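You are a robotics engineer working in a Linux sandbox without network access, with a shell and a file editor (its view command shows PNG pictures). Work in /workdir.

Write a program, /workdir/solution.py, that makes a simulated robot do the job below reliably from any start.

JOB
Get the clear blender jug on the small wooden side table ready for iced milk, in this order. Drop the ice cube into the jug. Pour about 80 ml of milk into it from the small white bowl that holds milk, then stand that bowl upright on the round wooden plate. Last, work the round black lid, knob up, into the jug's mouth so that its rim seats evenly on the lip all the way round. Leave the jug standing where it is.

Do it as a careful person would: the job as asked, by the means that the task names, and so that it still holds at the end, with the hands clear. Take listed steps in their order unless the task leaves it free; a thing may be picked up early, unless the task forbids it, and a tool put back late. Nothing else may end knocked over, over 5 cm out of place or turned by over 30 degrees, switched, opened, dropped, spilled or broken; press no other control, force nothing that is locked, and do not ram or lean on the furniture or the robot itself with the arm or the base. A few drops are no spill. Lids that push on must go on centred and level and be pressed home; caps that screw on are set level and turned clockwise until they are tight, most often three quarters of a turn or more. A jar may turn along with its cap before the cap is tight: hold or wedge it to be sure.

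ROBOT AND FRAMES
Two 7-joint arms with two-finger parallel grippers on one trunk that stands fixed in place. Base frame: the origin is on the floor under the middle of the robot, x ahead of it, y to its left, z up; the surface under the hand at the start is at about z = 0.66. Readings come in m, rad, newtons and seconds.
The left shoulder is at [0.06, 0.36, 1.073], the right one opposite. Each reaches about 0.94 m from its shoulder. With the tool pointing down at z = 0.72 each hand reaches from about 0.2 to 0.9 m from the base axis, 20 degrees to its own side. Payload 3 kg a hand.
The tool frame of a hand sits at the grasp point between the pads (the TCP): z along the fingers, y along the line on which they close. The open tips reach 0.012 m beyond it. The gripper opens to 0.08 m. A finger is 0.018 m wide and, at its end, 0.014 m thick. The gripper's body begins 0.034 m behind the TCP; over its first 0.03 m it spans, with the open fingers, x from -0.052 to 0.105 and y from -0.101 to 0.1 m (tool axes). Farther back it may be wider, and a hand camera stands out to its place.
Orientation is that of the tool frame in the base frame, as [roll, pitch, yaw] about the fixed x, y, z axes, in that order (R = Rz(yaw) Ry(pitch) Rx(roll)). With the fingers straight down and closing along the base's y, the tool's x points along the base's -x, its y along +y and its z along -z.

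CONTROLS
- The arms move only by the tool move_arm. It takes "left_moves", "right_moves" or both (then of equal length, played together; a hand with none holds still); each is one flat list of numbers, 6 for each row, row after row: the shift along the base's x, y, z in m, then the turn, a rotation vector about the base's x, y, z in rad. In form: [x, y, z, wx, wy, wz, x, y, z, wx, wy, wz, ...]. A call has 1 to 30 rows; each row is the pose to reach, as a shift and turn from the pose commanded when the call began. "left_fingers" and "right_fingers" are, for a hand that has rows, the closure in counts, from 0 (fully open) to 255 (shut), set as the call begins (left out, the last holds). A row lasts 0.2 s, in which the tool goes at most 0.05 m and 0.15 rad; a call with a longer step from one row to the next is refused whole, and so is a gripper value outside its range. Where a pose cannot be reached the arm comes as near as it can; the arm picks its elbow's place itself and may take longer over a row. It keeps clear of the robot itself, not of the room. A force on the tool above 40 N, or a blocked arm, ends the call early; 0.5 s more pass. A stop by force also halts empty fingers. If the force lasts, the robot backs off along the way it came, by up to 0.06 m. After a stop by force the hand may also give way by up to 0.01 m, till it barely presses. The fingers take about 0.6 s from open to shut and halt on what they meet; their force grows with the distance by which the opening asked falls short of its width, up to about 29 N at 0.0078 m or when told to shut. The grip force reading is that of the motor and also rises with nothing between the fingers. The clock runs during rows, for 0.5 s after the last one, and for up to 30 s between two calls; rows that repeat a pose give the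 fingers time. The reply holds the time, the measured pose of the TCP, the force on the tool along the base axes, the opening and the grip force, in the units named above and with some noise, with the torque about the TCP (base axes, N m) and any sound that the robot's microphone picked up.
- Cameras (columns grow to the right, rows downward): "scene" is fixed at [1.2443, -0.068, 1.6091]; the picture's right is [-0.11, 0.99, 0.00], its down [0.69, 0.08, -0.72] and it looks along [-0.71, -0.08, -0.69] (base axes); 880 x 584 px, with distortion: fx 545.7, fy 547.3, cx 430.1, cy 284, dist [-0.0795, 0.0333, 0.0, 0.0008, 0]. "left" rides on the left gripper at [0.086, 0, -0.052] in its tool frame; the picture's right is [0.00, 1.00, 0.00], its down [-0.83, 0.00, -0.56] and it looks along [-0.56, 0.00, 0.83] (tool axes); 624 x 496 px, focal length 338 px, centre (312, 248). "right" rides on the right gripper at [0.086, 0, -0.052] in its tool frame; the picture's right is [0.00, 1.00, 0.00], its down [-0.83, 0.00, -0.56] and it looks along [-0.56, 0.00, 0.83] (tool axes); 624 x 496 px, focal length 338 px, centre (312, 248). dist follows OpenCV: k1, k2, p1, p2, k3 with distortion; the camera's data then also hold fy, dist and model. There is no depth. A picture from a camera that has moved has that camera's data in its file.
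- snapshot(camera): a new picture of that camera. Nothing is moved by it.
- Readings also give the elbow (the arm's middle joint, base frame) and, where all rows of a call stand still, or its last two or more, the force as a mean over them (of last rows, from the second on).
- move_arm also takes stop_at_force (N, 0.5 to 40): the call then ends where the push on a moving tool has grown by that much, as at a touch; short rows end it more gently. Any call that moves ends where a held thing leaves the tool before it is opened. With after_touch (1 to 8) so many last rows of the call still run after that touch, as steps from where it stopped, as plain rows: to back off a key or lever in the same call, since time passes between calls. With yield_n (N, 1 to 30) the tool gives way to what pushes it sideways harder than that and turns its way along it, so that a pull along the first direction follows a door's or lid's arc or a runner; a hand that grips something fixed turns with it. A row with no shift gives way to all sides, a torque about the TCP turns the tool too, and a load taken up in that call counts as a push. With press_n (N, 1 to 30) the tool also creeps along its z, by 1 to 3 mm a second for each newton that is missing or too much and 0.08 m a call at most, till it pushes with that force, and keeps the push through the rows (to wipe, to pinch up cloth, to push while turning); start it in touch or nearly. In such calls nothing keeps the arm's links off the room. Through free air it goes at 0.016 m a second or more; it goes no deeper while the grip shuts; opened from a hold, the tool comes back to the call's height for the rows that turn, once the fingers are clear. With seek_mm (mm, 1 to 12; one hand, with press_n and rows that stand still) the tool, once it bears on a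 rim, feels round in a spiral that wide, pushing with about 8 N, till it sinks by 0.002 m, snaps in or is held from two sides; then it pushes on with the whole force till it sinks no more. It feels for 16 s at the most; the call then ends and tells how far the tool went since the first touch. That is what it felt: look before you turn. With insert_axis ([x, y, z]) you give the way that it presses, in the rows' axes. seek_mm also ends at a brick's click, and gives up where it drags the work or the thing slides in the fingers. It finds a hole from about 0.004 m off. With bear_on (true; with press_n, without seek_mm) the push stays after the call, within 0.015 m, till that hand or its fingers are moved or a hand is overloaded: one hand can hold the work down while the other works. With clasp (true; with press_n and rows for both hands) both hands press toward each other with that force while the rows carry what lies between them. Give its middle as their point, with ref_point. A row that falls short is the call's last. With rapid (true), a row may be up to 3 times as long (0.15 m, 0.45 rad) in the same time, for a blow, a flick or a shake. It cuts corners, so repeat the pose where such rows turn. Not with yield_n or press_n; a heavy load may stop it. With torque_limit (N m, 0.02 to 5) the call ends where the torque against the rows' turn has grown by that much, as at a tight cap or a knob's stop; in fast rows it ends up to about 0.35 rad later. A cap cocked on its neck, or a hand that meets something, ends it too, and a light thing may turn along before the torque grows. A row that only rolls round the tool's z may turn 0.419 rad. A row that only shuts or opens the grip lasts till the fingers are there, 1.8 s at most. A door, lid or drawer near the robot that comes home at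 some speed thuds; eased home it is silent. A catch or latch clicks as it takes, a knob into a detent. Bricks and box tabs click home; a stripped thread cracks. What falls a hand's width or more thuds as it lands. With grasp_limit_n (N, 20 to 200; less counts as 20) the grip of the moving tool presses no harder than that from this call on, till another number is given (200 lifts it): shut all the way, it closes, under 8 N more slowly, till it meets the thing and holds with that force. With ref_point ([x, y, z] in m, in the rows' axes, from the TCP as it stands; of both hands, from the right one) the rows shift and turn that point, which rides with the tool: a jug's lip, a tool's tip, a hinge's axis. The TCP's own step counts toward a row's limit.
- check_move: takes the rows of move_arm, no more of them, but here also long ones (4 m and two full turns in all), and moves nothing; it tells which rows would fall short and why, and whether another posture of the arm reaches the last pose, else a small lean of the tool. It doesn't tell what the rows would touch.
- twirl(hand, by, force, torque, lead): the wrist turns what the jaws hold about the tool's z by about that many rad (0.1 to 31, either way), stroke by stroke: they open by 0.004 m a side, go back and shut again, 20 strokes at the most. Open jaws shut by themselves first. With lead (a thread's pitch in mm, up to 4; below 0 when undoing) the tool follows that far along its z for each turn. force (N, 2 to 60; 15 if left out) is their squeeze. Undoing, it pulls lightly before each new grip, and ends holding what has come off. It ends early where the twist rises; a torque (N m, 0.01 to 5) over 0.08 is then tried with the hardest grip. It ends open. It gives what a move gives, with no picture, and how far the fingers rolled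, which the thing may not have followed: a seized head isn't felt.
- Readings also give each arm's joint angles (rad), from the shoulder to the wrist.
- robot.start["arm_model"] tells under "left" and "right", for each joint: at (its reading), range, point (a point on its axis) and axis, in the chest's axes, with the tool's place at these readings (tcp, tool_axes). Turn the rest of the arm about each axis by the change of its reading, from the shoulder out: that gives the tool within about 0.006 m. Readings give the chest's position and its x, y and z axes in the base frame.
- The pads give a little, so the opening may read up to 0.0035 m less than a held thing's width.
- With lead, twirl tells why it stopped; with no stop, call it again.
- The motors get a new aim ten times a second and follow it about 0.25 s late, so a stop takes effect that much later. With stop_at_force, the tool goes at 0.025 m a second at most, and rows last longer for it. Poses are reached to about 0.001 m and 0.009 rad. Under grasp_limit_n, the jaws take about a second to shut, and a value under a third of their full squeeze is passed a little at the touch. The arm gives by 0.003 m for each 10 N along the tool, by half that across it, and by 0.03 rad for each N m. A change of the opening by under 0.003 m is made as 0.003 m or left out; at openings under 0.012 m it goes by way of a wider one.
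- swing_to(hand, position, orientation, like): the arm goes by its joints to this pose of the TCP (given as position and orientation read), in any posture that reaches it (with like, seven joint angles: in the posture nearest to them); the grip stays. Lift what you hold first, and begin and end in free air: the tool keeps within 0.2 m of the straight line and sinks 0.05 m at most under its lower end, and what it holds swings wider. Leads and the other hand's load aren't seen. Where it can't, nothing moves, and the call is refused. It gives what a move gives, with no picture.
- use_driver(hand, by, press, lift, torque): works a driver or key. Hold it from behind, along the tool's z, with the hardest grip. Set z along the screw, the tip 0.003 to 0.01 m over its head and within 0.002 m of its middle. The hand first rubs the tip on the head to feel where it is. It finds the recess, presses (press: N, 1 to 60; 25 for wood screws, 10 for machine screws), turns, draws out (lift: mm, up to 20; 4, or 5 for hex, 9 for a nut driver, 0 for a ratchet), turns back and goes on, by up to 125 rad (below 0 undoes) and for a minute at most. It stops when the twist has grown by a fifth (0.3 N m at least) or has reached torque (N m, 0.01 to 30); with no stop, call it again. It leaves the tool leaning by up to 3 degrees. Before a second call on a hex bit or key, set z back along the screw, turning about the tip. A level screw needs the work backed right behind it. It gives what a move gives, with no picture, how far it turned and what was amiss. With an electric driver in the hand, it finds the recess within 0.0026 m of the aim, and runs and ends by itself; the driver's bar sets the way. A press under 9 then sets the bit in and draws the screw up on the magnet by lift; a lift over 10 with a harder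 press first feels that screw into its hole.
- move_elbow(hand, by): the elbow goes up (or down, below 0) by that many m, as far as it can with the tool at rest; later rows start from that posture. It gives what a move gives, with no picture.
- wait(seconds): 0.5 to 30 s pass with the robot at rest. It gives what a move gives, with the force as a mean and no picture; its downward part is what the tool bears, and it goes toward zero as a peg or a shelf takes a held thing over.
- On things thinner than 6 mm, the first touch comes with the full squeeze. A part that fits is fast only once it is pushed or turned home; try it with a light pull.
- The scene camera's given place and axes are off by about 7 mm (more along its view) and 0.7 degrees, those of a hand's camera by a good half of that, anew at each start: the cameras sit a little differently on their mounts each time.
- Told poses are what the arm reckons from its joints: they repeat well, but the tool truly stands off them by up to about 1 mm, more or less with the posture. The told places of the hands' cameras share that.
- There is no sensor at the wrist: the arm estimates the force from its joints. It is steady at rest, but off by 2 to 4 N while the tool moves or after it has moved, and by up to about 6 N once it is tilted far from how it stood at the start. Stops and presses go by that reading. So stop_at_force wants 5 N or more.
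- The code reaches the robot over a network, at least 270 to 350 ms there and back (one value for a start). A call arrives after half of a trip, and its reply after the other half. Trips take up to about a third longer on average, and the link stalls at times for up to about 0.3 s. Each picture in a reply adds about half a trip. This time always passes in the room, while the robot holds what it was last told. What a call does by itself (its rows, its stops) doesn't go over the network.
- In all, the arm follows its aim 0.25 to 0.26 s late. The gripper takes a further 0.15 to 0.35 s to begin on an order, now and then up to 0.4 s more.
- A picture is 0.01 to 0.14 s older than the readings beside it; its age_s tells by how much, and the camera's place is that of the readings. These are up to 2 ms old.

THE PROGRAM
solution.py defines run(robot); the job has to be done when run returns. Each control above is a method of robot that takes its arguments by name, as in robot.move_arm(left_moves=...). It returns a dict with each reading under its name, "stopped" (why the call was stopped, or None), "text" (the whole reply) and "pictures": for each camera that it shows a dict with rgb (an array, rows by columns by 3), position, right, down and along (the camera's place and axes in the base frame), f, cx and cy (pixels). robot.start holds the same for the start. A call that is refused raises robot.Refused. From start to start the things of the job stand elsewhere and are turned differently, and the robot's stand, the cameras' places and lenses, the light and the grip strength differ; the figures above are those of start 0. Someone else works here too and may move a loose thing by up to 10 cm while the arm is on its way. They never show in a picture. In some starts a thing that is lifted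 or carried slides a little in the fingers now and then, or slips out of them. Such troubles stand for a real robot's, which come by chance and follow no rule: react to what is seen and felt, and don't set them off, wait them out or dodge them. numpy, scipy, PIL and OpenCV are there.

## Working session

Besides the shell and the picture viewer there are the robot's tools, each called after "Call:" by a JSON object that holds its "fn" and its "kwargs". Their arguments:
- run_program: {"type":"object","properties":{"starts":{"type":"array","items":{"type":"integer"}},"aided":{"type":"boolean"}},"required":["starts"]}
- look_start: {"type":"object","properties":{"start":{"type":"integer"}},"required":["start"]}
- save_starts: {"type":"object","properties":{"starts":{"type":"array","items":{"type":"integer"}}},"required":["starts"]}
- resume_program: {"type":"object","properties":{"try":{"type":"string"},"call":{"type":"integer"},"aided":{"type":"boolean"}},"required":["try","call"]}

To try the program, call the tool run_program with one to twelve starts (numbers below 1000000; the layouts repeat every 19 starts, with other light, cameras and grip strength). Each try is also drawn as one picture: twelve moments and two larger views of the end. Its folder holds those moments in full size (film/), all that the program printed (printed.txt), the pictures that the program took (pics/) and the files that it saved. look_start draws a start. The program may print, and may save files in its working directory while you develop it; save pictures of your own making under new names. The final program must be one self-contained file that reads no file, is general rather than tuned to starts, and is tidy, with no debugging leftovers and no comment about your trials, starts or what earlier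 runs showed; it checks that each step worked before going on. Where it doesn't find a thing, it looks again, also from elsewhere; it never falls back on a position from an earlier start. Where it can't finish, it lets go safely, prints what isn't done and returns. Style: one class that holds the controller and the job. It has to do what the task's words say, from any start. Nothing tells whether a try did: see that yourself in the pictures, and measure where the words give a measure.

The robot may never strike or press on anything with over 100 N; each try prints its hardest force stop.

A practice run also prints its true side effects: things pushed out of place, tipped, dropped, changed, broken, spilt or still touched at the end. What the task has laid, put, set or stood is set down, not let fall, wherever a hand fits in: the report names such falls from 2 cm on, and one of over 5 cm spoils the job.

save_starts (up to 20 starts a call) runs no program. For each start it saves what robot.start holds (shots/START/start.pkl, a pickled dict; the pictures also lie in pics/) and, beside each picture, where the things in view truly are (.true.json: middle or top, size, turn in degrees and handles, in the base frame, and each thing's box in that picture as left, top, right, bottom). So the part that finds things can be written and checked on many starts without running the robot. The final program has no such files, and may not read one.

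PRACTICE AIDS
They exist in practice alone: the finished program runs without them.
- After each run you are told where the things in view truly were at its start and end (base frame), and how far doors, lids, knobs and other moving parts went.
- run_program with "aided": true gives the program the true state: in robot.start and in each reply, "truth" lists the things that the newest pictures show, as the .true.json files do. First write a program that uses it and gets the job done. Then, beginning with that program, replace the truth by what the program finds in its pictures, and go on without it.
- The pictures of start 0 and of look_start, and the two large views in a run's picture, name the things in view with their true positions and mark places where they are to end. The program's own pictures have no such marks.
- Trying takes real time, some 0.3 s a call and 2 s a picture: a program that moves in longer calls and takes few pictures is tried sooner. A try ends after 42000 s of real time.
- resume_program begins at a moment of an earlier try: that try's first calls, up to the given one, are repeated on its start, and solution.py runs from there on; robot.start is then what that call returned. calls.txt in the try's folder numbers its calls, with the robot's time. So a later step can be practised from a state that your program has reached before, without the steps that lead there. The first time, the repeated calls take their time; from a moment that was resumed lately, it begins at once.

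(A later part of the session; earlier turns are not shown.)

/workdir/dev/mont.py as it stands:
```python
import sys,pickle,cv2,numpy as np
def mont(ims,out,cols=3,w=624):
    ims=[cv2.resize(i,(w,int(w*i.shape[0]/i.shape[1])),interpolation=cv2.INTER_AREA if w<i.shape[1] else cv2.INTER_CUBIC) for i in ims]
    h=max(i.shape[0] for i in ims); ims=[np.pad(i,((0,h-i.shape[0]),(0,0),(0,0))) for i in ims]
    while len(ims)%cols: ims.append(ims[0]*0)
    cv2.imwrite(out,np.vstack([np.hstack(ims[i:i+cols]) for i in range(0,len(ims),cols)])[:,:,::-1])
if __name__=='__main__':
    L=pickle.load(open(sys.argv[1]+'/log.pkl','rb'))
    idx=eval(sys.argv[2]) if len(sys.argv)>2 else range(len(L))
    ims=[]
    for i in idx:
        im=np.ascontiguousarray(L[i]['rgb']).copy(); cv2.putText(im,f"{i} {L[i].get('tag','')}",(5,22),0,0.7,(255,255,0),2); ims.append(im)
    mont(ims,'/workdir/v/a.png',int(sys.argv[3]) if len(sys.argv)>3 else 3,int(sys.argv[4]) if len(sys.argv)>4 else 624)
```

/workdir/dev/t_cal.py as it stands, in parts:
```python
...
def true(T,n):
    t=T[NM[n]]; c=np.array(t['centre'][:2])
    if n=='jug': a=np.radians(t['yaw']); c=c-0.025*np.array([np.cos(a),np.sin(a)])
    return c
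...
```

```bash
cd /workdir && cat dev/e3.py dev/e4.py dev/e6.py dev/e7b.py; python3 - <<'E'
import pickle,numpy as np
S=pickle.load(open('shots/0/start.pkl','rb'))
print(S.keys()); 
for h in S['arm_model']: print(h,S['arm_model'][h])
import json,glob
for s in range(19):
    T={}
    for f in glob.glob(f'shots/{s}/**/*.true.json',recursive=True):
        d=json.load(open(f)); 
        for t in (d['things'] if isinstance(d,dict) else d): T[t['name']]=t
    S=pickle.load(open(f'shots/{s}/start.pkl','rb'))
    print(s,' '.join(f"{n.split()[-1]}({t['centre'][0]:.2f},{t['centre'][1]:.2f}{',%d'%t['yaw'] if 'jug' in n or 'ice' in n else ''})" for n,t in sorted(T.items()) if 'centre' in t), np.round(S['left_position'],2),np.round(S['right_position'],2),np.round(S['chest position'],3))
E
```

```text
def run(robot):
    x=X(robot)
    d=np.radians
    b=np.array(x.truth['wine bowl']['centre']); b[2]=0.713
    j=x.truth['blender jug']; jc=np.array(j['centre'])-0.025*np.array([np.cos(d(j['yaw'])),np.sin(d(j['yaw'])),0]); jc[2]=0.865
    Z=np.array([0,0,1.]); Y=np.array([0,1.,0])
    R=rv([d(-20),0,0])@DOWN
    p=b+0.0505*Y+R[:,2]*0.004
    def st(tag):
        l=x.last; print(tag,'w',l['left_width'],l['left_grasp_force'],'F',l['left_contact_force'],l['left_ft_torque'],x.truth['wine bowl'],[k for k in l if 'sound' in k or 'heard' in k])
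    x.go('left',p-R[:,2]*0.1,R,fingers=175); x.snap('left','pre')
    x.go('left',p-R[:,2]*0.03,R); x.snap('left','pre')
    x.go('left',p,R,v=0.01); st('at')
    x.go('left',p,R,fingers=255); x.snap('left','shut'); st('shut')
    x.go('left',p+Z*0.03,R,v=0.006); x.snap('left','lift'); st('lift')
    x.go('left',p+Z*0.23,R,v=0.015); st('up')
    lip=b-0.052*Y
    off=p-lip
    L=jc+Z*0.075+Y*0.005
    x.go('left',L+off,R,v=0.015); x.snap('left','over'); st('over')
    x.go('right',*x.view('right',jc+Z*0.02,0.3,d(60),d(50))); x.snap('right','0')
    def at(a):
        T=rv([d(a),0,0]); return L-Z*0.05*min(1,a/60)+T@off,T@R
    for a in (20,25,30,35,40,45,50,55,60,70,85):
        x.rows('left',[at(k) for k in np.linspace(0,a,int(a/3.5)+2)[1:]])
        x.snap('right','t%d'%a); x.snap('left','t%d'%a)
        rep=x.note(robot.wait(seconds=5)); st('tilt %d'%a); print(x.pose('left')[0],x.last['left_orientation'], rep['text'][:60])
        x.snap('right','w%d'%a); x.snap('left','w%d'%a)
        x.rows('left',[at(k) for k in np.linspace(a,0,int(a/3.5)+2)[1:]])
        x.snap('right','u%d'%a); x.snap('left','u%d'%a); st('back')
    x.go('right',[0.45,-0.35,1.1],DOWN)
    x.go('left',p+Z*0.23,R,v=0.03); x.go('left',p+Z*0.01,R,v=0.02); x.go('left',p-Z*0.004,R,v=0.002,stop_at_force=5); st('down')
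    x.go('left',x.pose('left')[0],R,fingers=175); x.go('left',p-R[:,2]*0.1,R); x.snap('left','after'); st('after')
    x.go('right',*x.view('right',jc,0.15,d(45),d(90))); x.snap('right','jug')
    x.save()
def run(robot):
    x=X(robot)
    try: body(x,robot)
    finally: x.save()
def body(x,robot):
    d=np.radians
    b=np.array(x.truth['wine bowl']['centre']); b[2]=0.713
    Z=np.array([0,0,1.]); Y=np.array([0,1.,0])
    R=rv([d(-20),0,0])@DOWN
    p=b+0.0495*Y+R[:,2]*0.004
    def st(tag):
        l=x.last; t=x.truth['wine bowl']; print(tag,'w',l['left_width'],l['left_grasp_force'],'F',l['left_contact_force'],l['left_ft_torque'],t['centre'],t['yaw'],t['tilt'],l['clock'])
    x.go('left',*x.view('left',b,0.16,0,d(75))); x.snap('left','top')
    x.go('left',p-R[:,2]*0.05,R,fingers=175); x.snap('left','pre')
    x.go('left',p,R,v=0.01); st('at')
    x.go('left',p,R,fingers=255); x.snap('left','shut'); st('shut')
    x.go('left',p+Z*0.03,R,v=0.006); x.snap('left','lift'); st('lift')
    lip=b-0.052*Y
    off=p-lip
    L=np.array([0.6,0.36,0.8])
    x.go('left',L+off,R,v=0.015); x.snap('left','over'); st('over')
    def at(a):
        T=rv([d(a),0,0]); return L+T@off,T@R
    for a in (15,20,25,30,35,40,45,50,55,60,70,100):
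        x.rows('left',[at(k) for k in np.linspace(0,a,int(a/3.5)+2)[1:]]); st('reach %d'%a)
        rep=x.note(robot.wait(seconds=5)); st('tilt %d'%a)
        x.snap('left','w%d'%a)
        x.rows('left',[at(k) for k in np.linspace(a,0,int(a/3.5)+2)[1:]])
        x.note(robot.wait(seconds=1.5))
        x.snap('left','u%d'%a); st('back')
def run(robot):
    x=X(robot)
    try: body(x,robot)
    finally: x.save()
def body(x,robot):
    d=np.radians
    def both(L,Rr):
        a={}; n=1; D={}
        for h,(p,R) in (('left',L),('right',Rr)):
            p0,R0=x.pose(h); D[h]=np.r_[p-p0,Rot.from_matrix(R@R0.T).as_rotvec()]
            n=max(n,int(np.ceil(max(np.linalg.norm(D[h][:3])/0.045,np.linalg.norm(D[h][3:])/0.14))))
        rep=x.note(robot.move_arm(**{h+'_moves':[float(v) for k in range(1,n+1) for v in D[h]*k/n] for h in D}))
        e=[np.linalg.norm(x.pose(h)[0]-p) for h,(p,R) in (('left',L),('right',Rr))]
        if rep['stopped'] or max(e)>0.004: print(rep['stopped'],e)
    for k,(t,dist,az,el) in enumerate([((0.55,0.22),0.6,0,90),((0.6,0.05),0.5,-75,60),((0.5,0.2),0.42,50,100)]):
        both(x.view('left',[t[0],t[1],0.66],dist,d(az),d(el)),x.view('right',[t[0],-t[1],0.66],dist,d(-az),d(el)))
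        x.snap('left','s%d'%k); x.snap('right','s%d'%k)
    b=np.array(x.truth['wine bowl']['centre']); b[2]=0.713
    h='left' if b[1]>-0.1 else 'right'; o='right' if h=='left' else 'left'; s=1 if o=='left' else -1
    P={o:x.view(o,[0.55,0,0.66],0.75,-s*d(70),d(48)),h:x.view(h,b,0.28,0,d(75))}
    both(P['left'],P['right']); x.snap(h,'bowl'); x.snap(o,'park'); x.snap('scene')
def run(robot):
    x=X(robot)
    try: body(x,robot)
    finally: x.save()
def body(x,robot):
    d=np.radians; Z=np.array([0,0,1.]); h='right'
    def jug():
        j=x.truth['blender jug']; jc=np.array(j['centre'])-0.025*np.array([np.cos(d(j['yaw'])),np.sin(d(j['yaw'])),0]); jc[2]=0.865; return jc
    def st(tag):
        l=x.last; t=x.truth['blender lid']; print('#',tag,l[h+'_position'],'w',l[h+'_width'],'F',l[h+'_contact_force'],l[h+'_ft_torque'],t['centre'],t['tilt'],jug()[:2].round(4),x.truth['blender jug']['tilt'],[(k,l[k]) for k in l if k not in robot.start and 'allow' not in k])
    l=np.array(x.truth['blender lid']['centre']); l[2]=0.66+0.0425
    x.go(h,l+Z*0.06,DOWN); x.go(h,l,DOWN,v=0.01); x.go(h,l,DOWN,fingers=255)
    x.go(h,l+Z*0.25,DOWN)
    for off in [{465:0.003,402:0.005,434:0.008}[round(l[0]*1000)]]:
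        j=jug()+Z*0.0425+[0,off,0]
        x.go(h,j+Z*0.03,DOWN); x.go(h,j+Z*0.004,DOWN,v=0.01); st('over %g'%off)
        for dz in (16,):
            rep=x.go(h,j-Z*dz/1000,DOWN,v=0.001,stop_at_force=8); st(dz)
            if rep['stopped']: break
        rep=x.note(robot.move_arm(right_moves=[0.]*6*8,press_n=25,seek_mm=8)); st('press'); print(rep['stopped'],rep['text'].split('clock')[0],rep['text'].split('chest axes')[1][70:])
        x.snap(h,'in')
        x.go(h,x.pose(h)[0],fingers=0); x.go(h,j+Z*0.03,DOWN); st('out')
dict_keys(['stopped', 'text', 'clock', 'left_position', 'left_orientation', 'left_contact_force', 'left_ft_torque', 'left_width', 'left_grasp_force', 'left_joint angles', 'left_elbow', 'right_position', 'right_orientation', 'right_contact_force', 'right_ft_torque', 'right_width', 'right_grasp_force', 'right_joint angles', 'right_elbow', 'chest position', 'chest axes', 'pictures', 'arm_model'])
left {'at': [0.37106, 0.11798, 0.09146, 1.67866, -0.01065, 1.34705, 0.46461], 'range': [[-2.86234, 2.86234], [-1.72788, 1.72788], [-2.86234, 2.86234], [0.10472, 3.03687], [-2.86234, 2.86234], [-0.57596, 3.12414], [-3.64774, 2.07694]], 'point': [[0.06, 0.36, 0.0], [0.06, 0.36, 0.0], [0.0946, 0.3465, 0.3138], [0.1679, 0.3099, 0.3041], [0.5195, 0.1348, 0.2988], [0.5195, 0.1348, 0.2988], [0.598, 0.0955, 0.1916]], 'axis': [[0.0, 0.0, -1.0], [0.3627, 0.9319, 0.0], [-0.1096, 0.0427, -0.9931], [0.4456, 0.8951, -0.0107], [-0.8715, 0.4365, 0.2234], [0.4478, 0.8941, -0.0004], [0.0015, -0.0004, 1.0]], 'slides': [False, False, False, False, False, False, False], 'tcp': [0.5978, 0.0955, 0.0916], 'tool_axes': [[-1.0, -0.0003, 0.0015], [-0.0003, 1.0, 0.0004], [-0.0015, 0.0004, -1.0]]}
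right {'at': [0.02443, -0.42761, -0.02566, 2.16421, -0.01047, 1.40429, 0.00244], 'range': [[-2.86234, 2.86234], [-1.72788, 1.72788], [-2.86234, 2.86234], [0.10472, 3.03687], [-2.86234, 2.86234], [-0.57596, 3.12414], [-3.64774, 2.07694]], 'point': [[0.06, -0.36, 0.0], [0.06, -0.36, 0.0], [-0.071, -0.3632, 0.2875], [0.0041, -0.3635, 0.3217], [0.3964, -0.3633, 0.3397], [0.3964, -0.3633, 0.3397], [0.4845, -0.363, 0.2327]], 'axis': [[0.0, 0.0, 1.0], [-0.0244, 0.9997, 0.0], [-0.4146, -0.0101, 0.91], [-0.001, 0.9999, 0.0107], [0.9863, 0.0028, -0.1652], [-0.0028, 1.0, 0.0004], [0.0006, 0.0004, -1.0]], 'slides': [False, False, False, False, False, False, False], 'tcp': [0.4846, -0.3629, 0.1327], 'tool_axes': [[-1.0, -0.0003, -0.0006], [-0.0003, 1.0, 0.0004], [0.0006, 0.0004, -1.0]]}
0 jug(0.41,-0.05,-17) lid(0.47,-0.35) cube(0.58,-0.34,16) bowl(0.71,0.15) plate(0.73,-0.32) [0.6  0.1  1.16] [ 0.48 -0.36  1.21] [ 0.    -0.     1.073]
1 jug(0.46,-0.00,178) lid(0.40,-0.33) gourd(0.70,0.04) cube(0.32,-0.02,-35) bowl(0.49,0.21) plate(0.63,-0.32) [0.56 0.13 1.14] [ 0.49 -0.33  1.19] [-0.    -0.     1.073]
2 jug(0.34,0.11,22) lid(0.40,-0.26) cube(0.55,-0.06,96) bowl(0.63,0.19) plate(0.75,-0.22) [0.55 0.23 1.11] [ 0.58 -0.21  1.11] [0.    0.    1.073]
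3 jug(0.49,0.06,-174) lid(0.48,-0.24) cube(0.49,-0.09,-72) bowl(0.64,0.24) plate(0.76,-0.23) [0.56 0.28 1.16] [ 0.5  -0.22  1.2 ] [-0.     0.     1.073]
4 jug(0.42,-0.01,-84) lid(0.43,-0.30) gourd(0.77,0.07) cube(0.51,-0.18,-137) bowl(0.68,0.23) plate(0.85,-0.20) [0.65 0.22 1.11] [ 0.47 -0.24  1.13] [-0.    -0.     1.073]
5 jug(0.38,-0.05,136) lid(0.38,-0.30) cube(0.57,-0.20,29) bowl(0.49,0.23) plate(0.79,-0.29) [0.55 0.11 1.19] [ 0.47 -0.31  1.1 ] [-0.    -0.     1.073]
6 jug(0.42,-0.08,-92) lid(0.43,-0.34) cube(0.57,-0.22,165) bowl(0.60,-0.08) plate(0.80,-0.35) [0.63 0.03 1.15] [ 0.49 -0.36  1.13] [ 0.    -0.     1.073]
7 jug(0.48,-0.15,86) lid(0.49,-0.39) gourd(0.75,-0.10) cube(0.34,-0.12,169) bowl(0.71,0.06) plate(0.79,-0.35) [ 0.63 -0.    1.11] [ 0.49 -0.46  1.18] [-0.    -0.     1.073]
8 jug(0.41,-0.01,5) lid(0.41,-0.30) cube(0.55,-0.22,-78) bowl(0.32,0.21) plate(0.75,-0.26) [0.63 0.09 1.21] [ 0.56 -0.38  1.1 ] [-0.     0.     1.073]
9 jug(0.54,-0.08,114) lid(0.43,-0.30) cube(0.40,-0.18,142) bowl(0.68,0.18) plate(0.72,-0.32) [0.67 0.17 1.17] [ 0.47 -0.4   1.18] [-0.    -0.     1.073]
10 jug(0.40,-0.00,-173) lid(0.40,-0.28) gourd(0.77,0.12) cube(0.30,-0.14,155) bowl(0.48,0.30) plate(0.70,-0.20) [0.63 0.21 1.15] [ 0.48 -0.25  1.15] [0.    0.    1.073]
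11 jug(0.38,0.14,169) lid(0.47,-0.07) cube(0.34,-0.09,48) bowl(0.43,0.32) plate(0.73,-0.18) [0.46 0.27 1.16] [ 0.66 -0.22  1.14] [0.    0.    1.073]
12 jug(0.69,-0.16,-169) lid(0.76,0.28) cube(0.76,0.09,-45) bowl(0.42,-0.29) plate(0.41,0.25) [0.55 0.27 1.16] [ 0.6  -0.29  1.2 ] [-0.    -0.     1.073]
13 jug(0.43,0.10,92) lid(0.55,-0.22) cube(0.53,-0.02,-171) bowl(0.62,0.17) plate(0.86,-0.21) [0.47 0.23 1.1 ] [ 0.51 -0.18  1.17] [-0.    -0.     1.073]
14 jug(0.36,0.19,154) lid(0.35,-0.31) cube(0.42,-0.18,-170) bowl(0.60,0.18) plate(0.74,-0.26) [0.5  0.26 1.19] [ 0.56 -0.27  1.11] [-0.    -0.     1.073]
15 jug(0.47,0.10,117) lid(0.38,-0.31) cube(0.35,-0.15,166) bowl(0.74,0.15) plate(0.79,-0.30) [0.64 0.2  1.19] [ 0.49 -0.29  1.15] [-0.     0.     1.073]
16 jug(0.51,0.05,-107) lid(0.45,-0.27) cube(0.39,-0.02,109) bowl(0.72,0.22) plate(0.81,-0.25) [0.62 0.26 1.15] [ 0.59 -0.29  1.1 ] [0.    0.    1.073]
17 jug(0.37,-0.02,105) lid(0.48,-0.31) cube(0.34,-0.34,-83) bowl(0.76,0.14) plate(0.71,-0.33) [0.47 0.1  1.18] [ 0.4  -0.36  1.13] [ 0.    -0.     1.073]
18 jug(0.53,-0.11,-167) lid(0.43,-0.33) cube(0.34,-0.08,-62) bowl(0.48,0.14) plate(0.78,-0.29) [0.55 0.09 1.14] [ 0.54 -0.32  1.14] [0.    0.    1.073]
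```

View /workdir/start0/pics/000_scene.png

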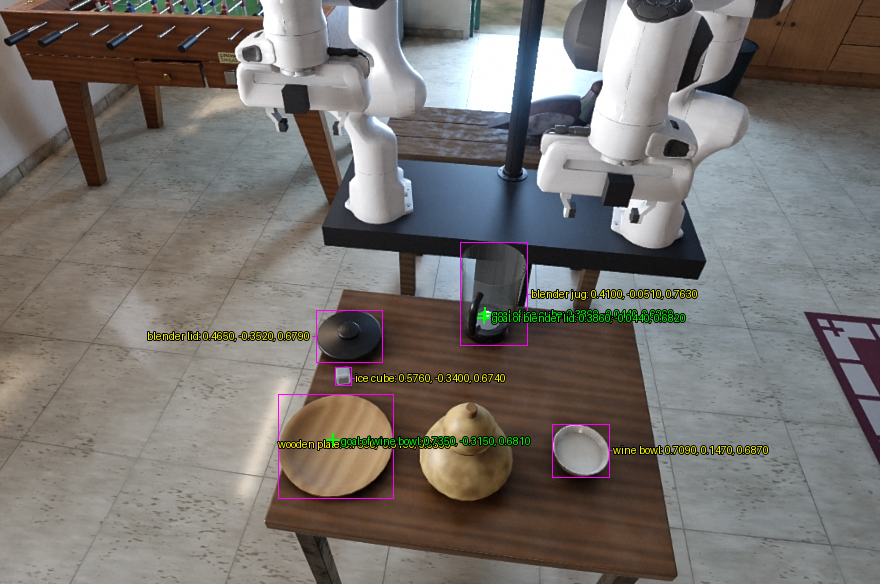

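```bash
cd /workdir/dev && python3 t_milk.py; grep -h '^#' ../runs/011_start0/printed.txt ../runs/012_*/printed.txt | cut -c1-220
```

```text
[ 0.0016 -0.0012 -0.0039 -0.0029  0.0048  0.0008]
 0.88 [0.7082 0.1465 0.6579] [-0.2  0.4]
 0.98 [0.7086 0.1468 0.658 ] [-0.5  0.1]
top 1.0 [0.7082 0.1461 0.6578] [0.1 0.8]
pre 0.89 [0.7086 0.1456 0.6581] [-0.4  0.6]
shut 0.7 [0.7093 0.1467 0.6589] [0.  0.5]
lift 0.65 [0.7096 0.1462 0.6868] [0.1 0. ]
over 0.66 [0.6008 0.4115 0.7446] [0.2 0.3]
w15 0.62 [0.601  0.4247 0.7602] [  0.2 -14.9]
u15 0.65 [0.6001 0.4117 0.744 ] [0.3 0.3]
w20 0.63 [0.6    0.4274 0.7659] [  0.4 -19.6]
u20 0.62 [0.6014 0.4124 0.7445] [ 0.4 -0.1]
w25 0.62 [0.6004 0.4297 0.7719] [  0.1 -24.1]
u25 0.66 [0.5998 0.412  0.7426] [2.2 0.1]
w30 0.62 [0.6003 0.4323 0.7772] [  2.6 -28.1]
u30 0.63 [0.5995 0.4115 0.7433] [2.4 0.3]
w35 0.68 [0.6003 0.4351 0.7839] [  2.2 -32.7]
u35 0.67 [0.5992 0.411  0.7426] [2.3 0.1]
w40 0.63 [0.6005 0.4354 0.7901] [  2.7 -36.7]
u40 0.64 [0.6001 0.412  0.7432] [3.3 0.2]
w45 0.64 [0.5996 0.4358 0.7959] [  5.3 -39.5]
u45 0.62 [0.601  0.4123 0.7429] [4.5 1. ]
# at [0.4655, -0.3521, 0.702] w 0.08 F [-2.6, 0.4, -0.2] [-0.13, -0.15, 0.14] [0.465, -0.352, 0.679] 0 [ 0.3861 -0.0437] 0 []
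# shut [0.4654, -0.3521, 0.7021] w 0.051 F [-2.2, 0.8, 0.2] [-0.14, -0.1, 0.15] [0.465, -0.352, 0.68] 0 [ 0.3861 -0.0437] 0 []
# up [0.4644, -0.3524, 0.953] w 0.051 F [-0.7, 1.3, -0.6] [-0.03, -0.15, 0.14] [0.464, -0.352, 0.93] 0 [ 0.3861 -0.0437] 0 []
# over 0 [0.3868, -0.0442, 0.9118] w 0.051 F [-1.2, -0.4, -1.5] [0.05, -0.13, 0.24] [0.387, -0.044, 0.889] 0 [ 0.3861 -0.0437] 0 []
# 2 [0.3862, -0.044, 0.9057] w 0.051 F [-3.1, 0.3, 0.4] [-0.08, -0.25, 0.16] [0.386, -0.044, 0.883] 0 [ 0.3861 -0.0437] 0 []
# 6 [0.3858, -0.0433, 0.9013] w 0.051 F [-1.0, 0.3, -0.7] [0.08, -0.14, 0.06] [0.386, -0.044, 0.879] 0 [ 0.3861 -0.0437] 0 []
# 9 [0.3861, -0.0432, 0.8988] w 0.051 F [-0.4, 1.2, -1.3] [-0.08, -0.03, 0.21] [0.386, -0.044, 0.876] 0 [ 0.3861 -0.0437] 0 []
# 12 [0.3862, -0.0438, 0.896] w 0.051 F [1.3, 1.8, -2.1] [0.14, 0.24, 0.11] [0.386, -0.044, 0.873] 0 [ 0.3861 -0.0437] 0 []
# 15 [0.3863, -0.0439, 0.8958] w 0.051 F [-2.6, -0.9, 10.7] [-0.43, 0.26, 0.07] [0.386, -0.044, 0.873] 0 [ 0.3861 -0.0437] 0 []
# press [0.3868, -0.0437, 0.8948] w 0.051 F [-4.3, -5.3, 24.3] [-0.33, 0.03, 0.11] [0.386, -0.044, 0.872] 0 [ 0.3861 -0.0437] 0 [('left_mean force', [1.77, -0.83, -0.41]), ('right_mean force', [-3.88, -4.64, 22.76])]
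# out [0.3856, -0.0439, 0.9279] w 0.051 F [-2.7, 2.2, -9.1] [-0.26, -0.06, -0.06] [0.385, -0.044, 0.905] 0 [ 0.3841 -0.0447] 0 []
# over 0.003 [0.384, -0.042, 0.9113] w 0.051 F [-0.6, 0.2, -7.3] [0.0, 0.08, 0.17] [0.384, -0.042, 0.889] 1 [ 0.3811 -0.0427] 1 []
# 2 [0.384, -0.0413, 0.9059] w 0.051 F [-1.4, -0.7, -8.0] [0.17, -0.12, 0.21] [0.384, -0.042, 0.883] 1 [ 0.3822 -0.0423] 1 []
# 6 [0.3839, -0.0419, 0.9011] w 0.051 F [-1.9, 0.9, -7.2] [0.06, -0.15, 0.34] [0.383, -0.042, 0.879] 1 [ 0.3821 -0.0427] 1 []
# 9 [0.384, -0.0418, 0.8987] w 0.051 F [-1.4, 0.8, -8.7] [0.04, -0.01, 0.2] [0.384, -0.042, 0.876] 1 [ 0.3811 -0.0427] 1 []
# 12 [0.3837, -0.0419, 0.8955] w 0.051 F [-2.0, 1.0, -9.5] [0.02, -0.14, 0.06] [0.383, -0.042, 0.873] 1 [ 0.3811 -0.0427] 1 []
# 15 [0.3851, -0.0419, 0.8956] w 0.051 F [-2.2, -2.0, -0.5] [-0.28, -0.17, 0.05] [0.385, -0.042, 0.873] 1 [ 0.3821 -0.0427] 1 []
# press [0.3852, -0.0407, 0.8953] w 0.051 F [-6.2, -4.4, 17.0] [-0.46, -0.17, -0.05] [0.385, -0.041, 0.873] 1 [ 0.3821 -0.0417] 1 [('left_mean force', [1.63, -0.87, -0.21]), ('right_mean force', [-6.13, -4.27, 16.14])]
# out [0.3833, -0.0423, 0.929] w 0.051 F [-1.0, 0.9, -9.1] [-0.11, -0.15, -0.02] [0.383, -0.043, 0.906] 1 [ 0.3801 -0.0427] 1 []
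# over 0.006 [0.3796, -0.0361, 0.9117] w 0.051 F [-1.1, 1.7, -7.6] [-0.09, 0.12, 0.06] [0.379, -0.037, 0.889] 1 [ 0.3761 -0.0367] 1 []
# 2 [0.3805, -0.0362, 0.9056] w 0.051 F [-1.2, 1.7, -7.6] [-0.24, 0.0, 0.03] [0.38, -0.037, 0.883] 1 [ 0.3771 -0.0367] 1 []
# 6 [0.3805, -0.0369, 0.901] w 0.051 F [-2.9, 1.1, -8.4] [-0.08, -0.24, 0.04] [0.38, -0.037, 0.878] 2 [ 0.3771 -0.0377] 2 []
# 9 [0.3799, -0.0367, 0.8986] w 0.051 F [-1.1, 0.8, -7.6] [-0.01, -0.01, 0.03] [0.379, -0.037, 0.876] 2 [ 0.3761 -0.0377] 2 []
# 12 [0.3797, -0.037, 0.8959] w 0.051 F [-1.3, -0.1, -6.0] [-0.09, -0.12, 0.04] [0.379, -0.037, 0.873] 2 [ 0.3761 -0.0377] 2 []
# 15 [0.3804, -0.0366, 0.8961] w 0.051 F [-2.6, -0.5, 2.7] [-0.2, -0.13, 0.05] [0.38, -0.037, 0.873] 2 [ 0.3761 -0.0377] 2 []
# press [0.3807, -0.0359, 0.8959] w 0.051 F [-5.6, -1.4, 17.1] [-0.34, -0.03, -0.04] [0.38, -0.036, 0.873] 2 [ 0.3761 -0.0367] 2 [('left_mean force', [1.43, -0.82, 0.37]), ('right_mean force', [-5.16, -1.36, 15.71])]
# out [0.3798, -0.0374, 0.9281] w 0.051 F [-0.9, 0.5, -7.5] [0.14, -0.05, 0.02] [0.379, -0.037, 0.905] 2 [ 0.3741 -0.0367] 2 []
# over 0.003 [0.3857, -0.0398, 0.9108] w 0.051 F [-2.8, 0.5, -0.2] [-0.07, -0.34, 0.02] [0.385, -0.04, 0.888] 0 [ 0.3861 -0.0437] 0 []
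# 16 [0.3864, -0.0405, 0.8965] w 0.051 F [-1.7, 0.4, 0.8] [-0.11, -0.19, 0.11] [0.386, -0.041, 0.873] 1 [ 0.3861 -0.0437] 0 [('stopped in row 20 (right hand)', "the force on the tool changed by as much as was asked; the 
# press [0.3889, -0.0438, 0.8964] w 0.051 F [-4.1, 0.8, 6.1] [0.04, -0.41, 0.16] [0.388, -0.044, 0.873] 1 [ 0.3879 -0.0445] 1 [('left_mean force', [1.17, -0.72, 0.08]), ('right_mean force', [-1.54, -1.33, 7.29]), ('the r
# out [0.3861, -0.0418, 0.9345] w 0.08 F [-0.5, -0.4, -0.1] [0.1, -0.19, 0.15] [0.387, -0.045, 0.873] 1 [ 0.3869 -0.0455] 0 []
# over 0.005 [0.4807, 0.0031, 0.9112] w 0.0505 F [-0.3, 0.5, 0.7] [-0.06, -0.08, 0.12] [0.481, 0.003, 0.888] 0 [ 0.481  -0.0019] 0 []
# 16 [0.4813, 0.0024, 0.9013] w 0.0505 F [-0.9, -1.9, 1.9] [0.11, -0.07, 0.13] [0.481, 0.002, 0.878] 1 [ 0.481  -0.0019] 0 [('stopped in row 16 (right hand)', "the force on the tool changed by as much as was asked; the c
# press [0.4867, 0.0002, 0.8991] w 0.0505 F [-3.4, 1.9, 6.4] [0.45, 0.13, 0.19] [0.487, 0.001, 0.876] 1 [ 0.485 -0.002] 1 [('left_mean force', [-0.74, -0.56, 0.15]), ('right_mean force', [-0.89, -1.22, 7.42]), ('the righ
# out [0.4808, 0.0016, 0.9348] w 0.0794 F [0.3, 0.2, -1.3] [0.07, -0.01, -0.03] [0.483, -0.003, 0.875] 2 [ 0.483  -0.0026] 0 []
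# over 0.008 [0.4177, 0.0247, 0.9122] w 0.0499 F [-1.7, -0.4, 0.8] [0.11, -0.24, -0.01] [0.418, 0.024, 0.89] 0 [0.4174 0.0169] 0 []
# 16 [0.4181, 0.0259, 0.9066] w 0.0499 F [-2.4, -1.7, 2.2] [0.27, -0.2, 0.06] [0.418, 0.026, 0.884] 0 [0.4174 0.0169] 0 [('stopped in row 11 (right hand)', "the force on the tool changed by as much as was asked; the comm
# press [0.418, 0.0193, 0.894] w 0.0499 F [-4.2, -1.3, 2.4] [0.06, -0.25, 0.02] [0.417, 0.019, 0.872] 0 [0.418  0.0168] 0 [('left_mean force', [0.31, -0.43, -0.74]), ('right_mean force', [-3.13, -2.76, 10.05]), ('the rig
# out [0.4172, 0.0246, 0.9374] w 0.08 F [-1.7, 0.9, -3.3] [0.07, -0.25, 0.08] [0.418, 0.019, 0.872] 0 [0.418  0.0168] 0 []
```

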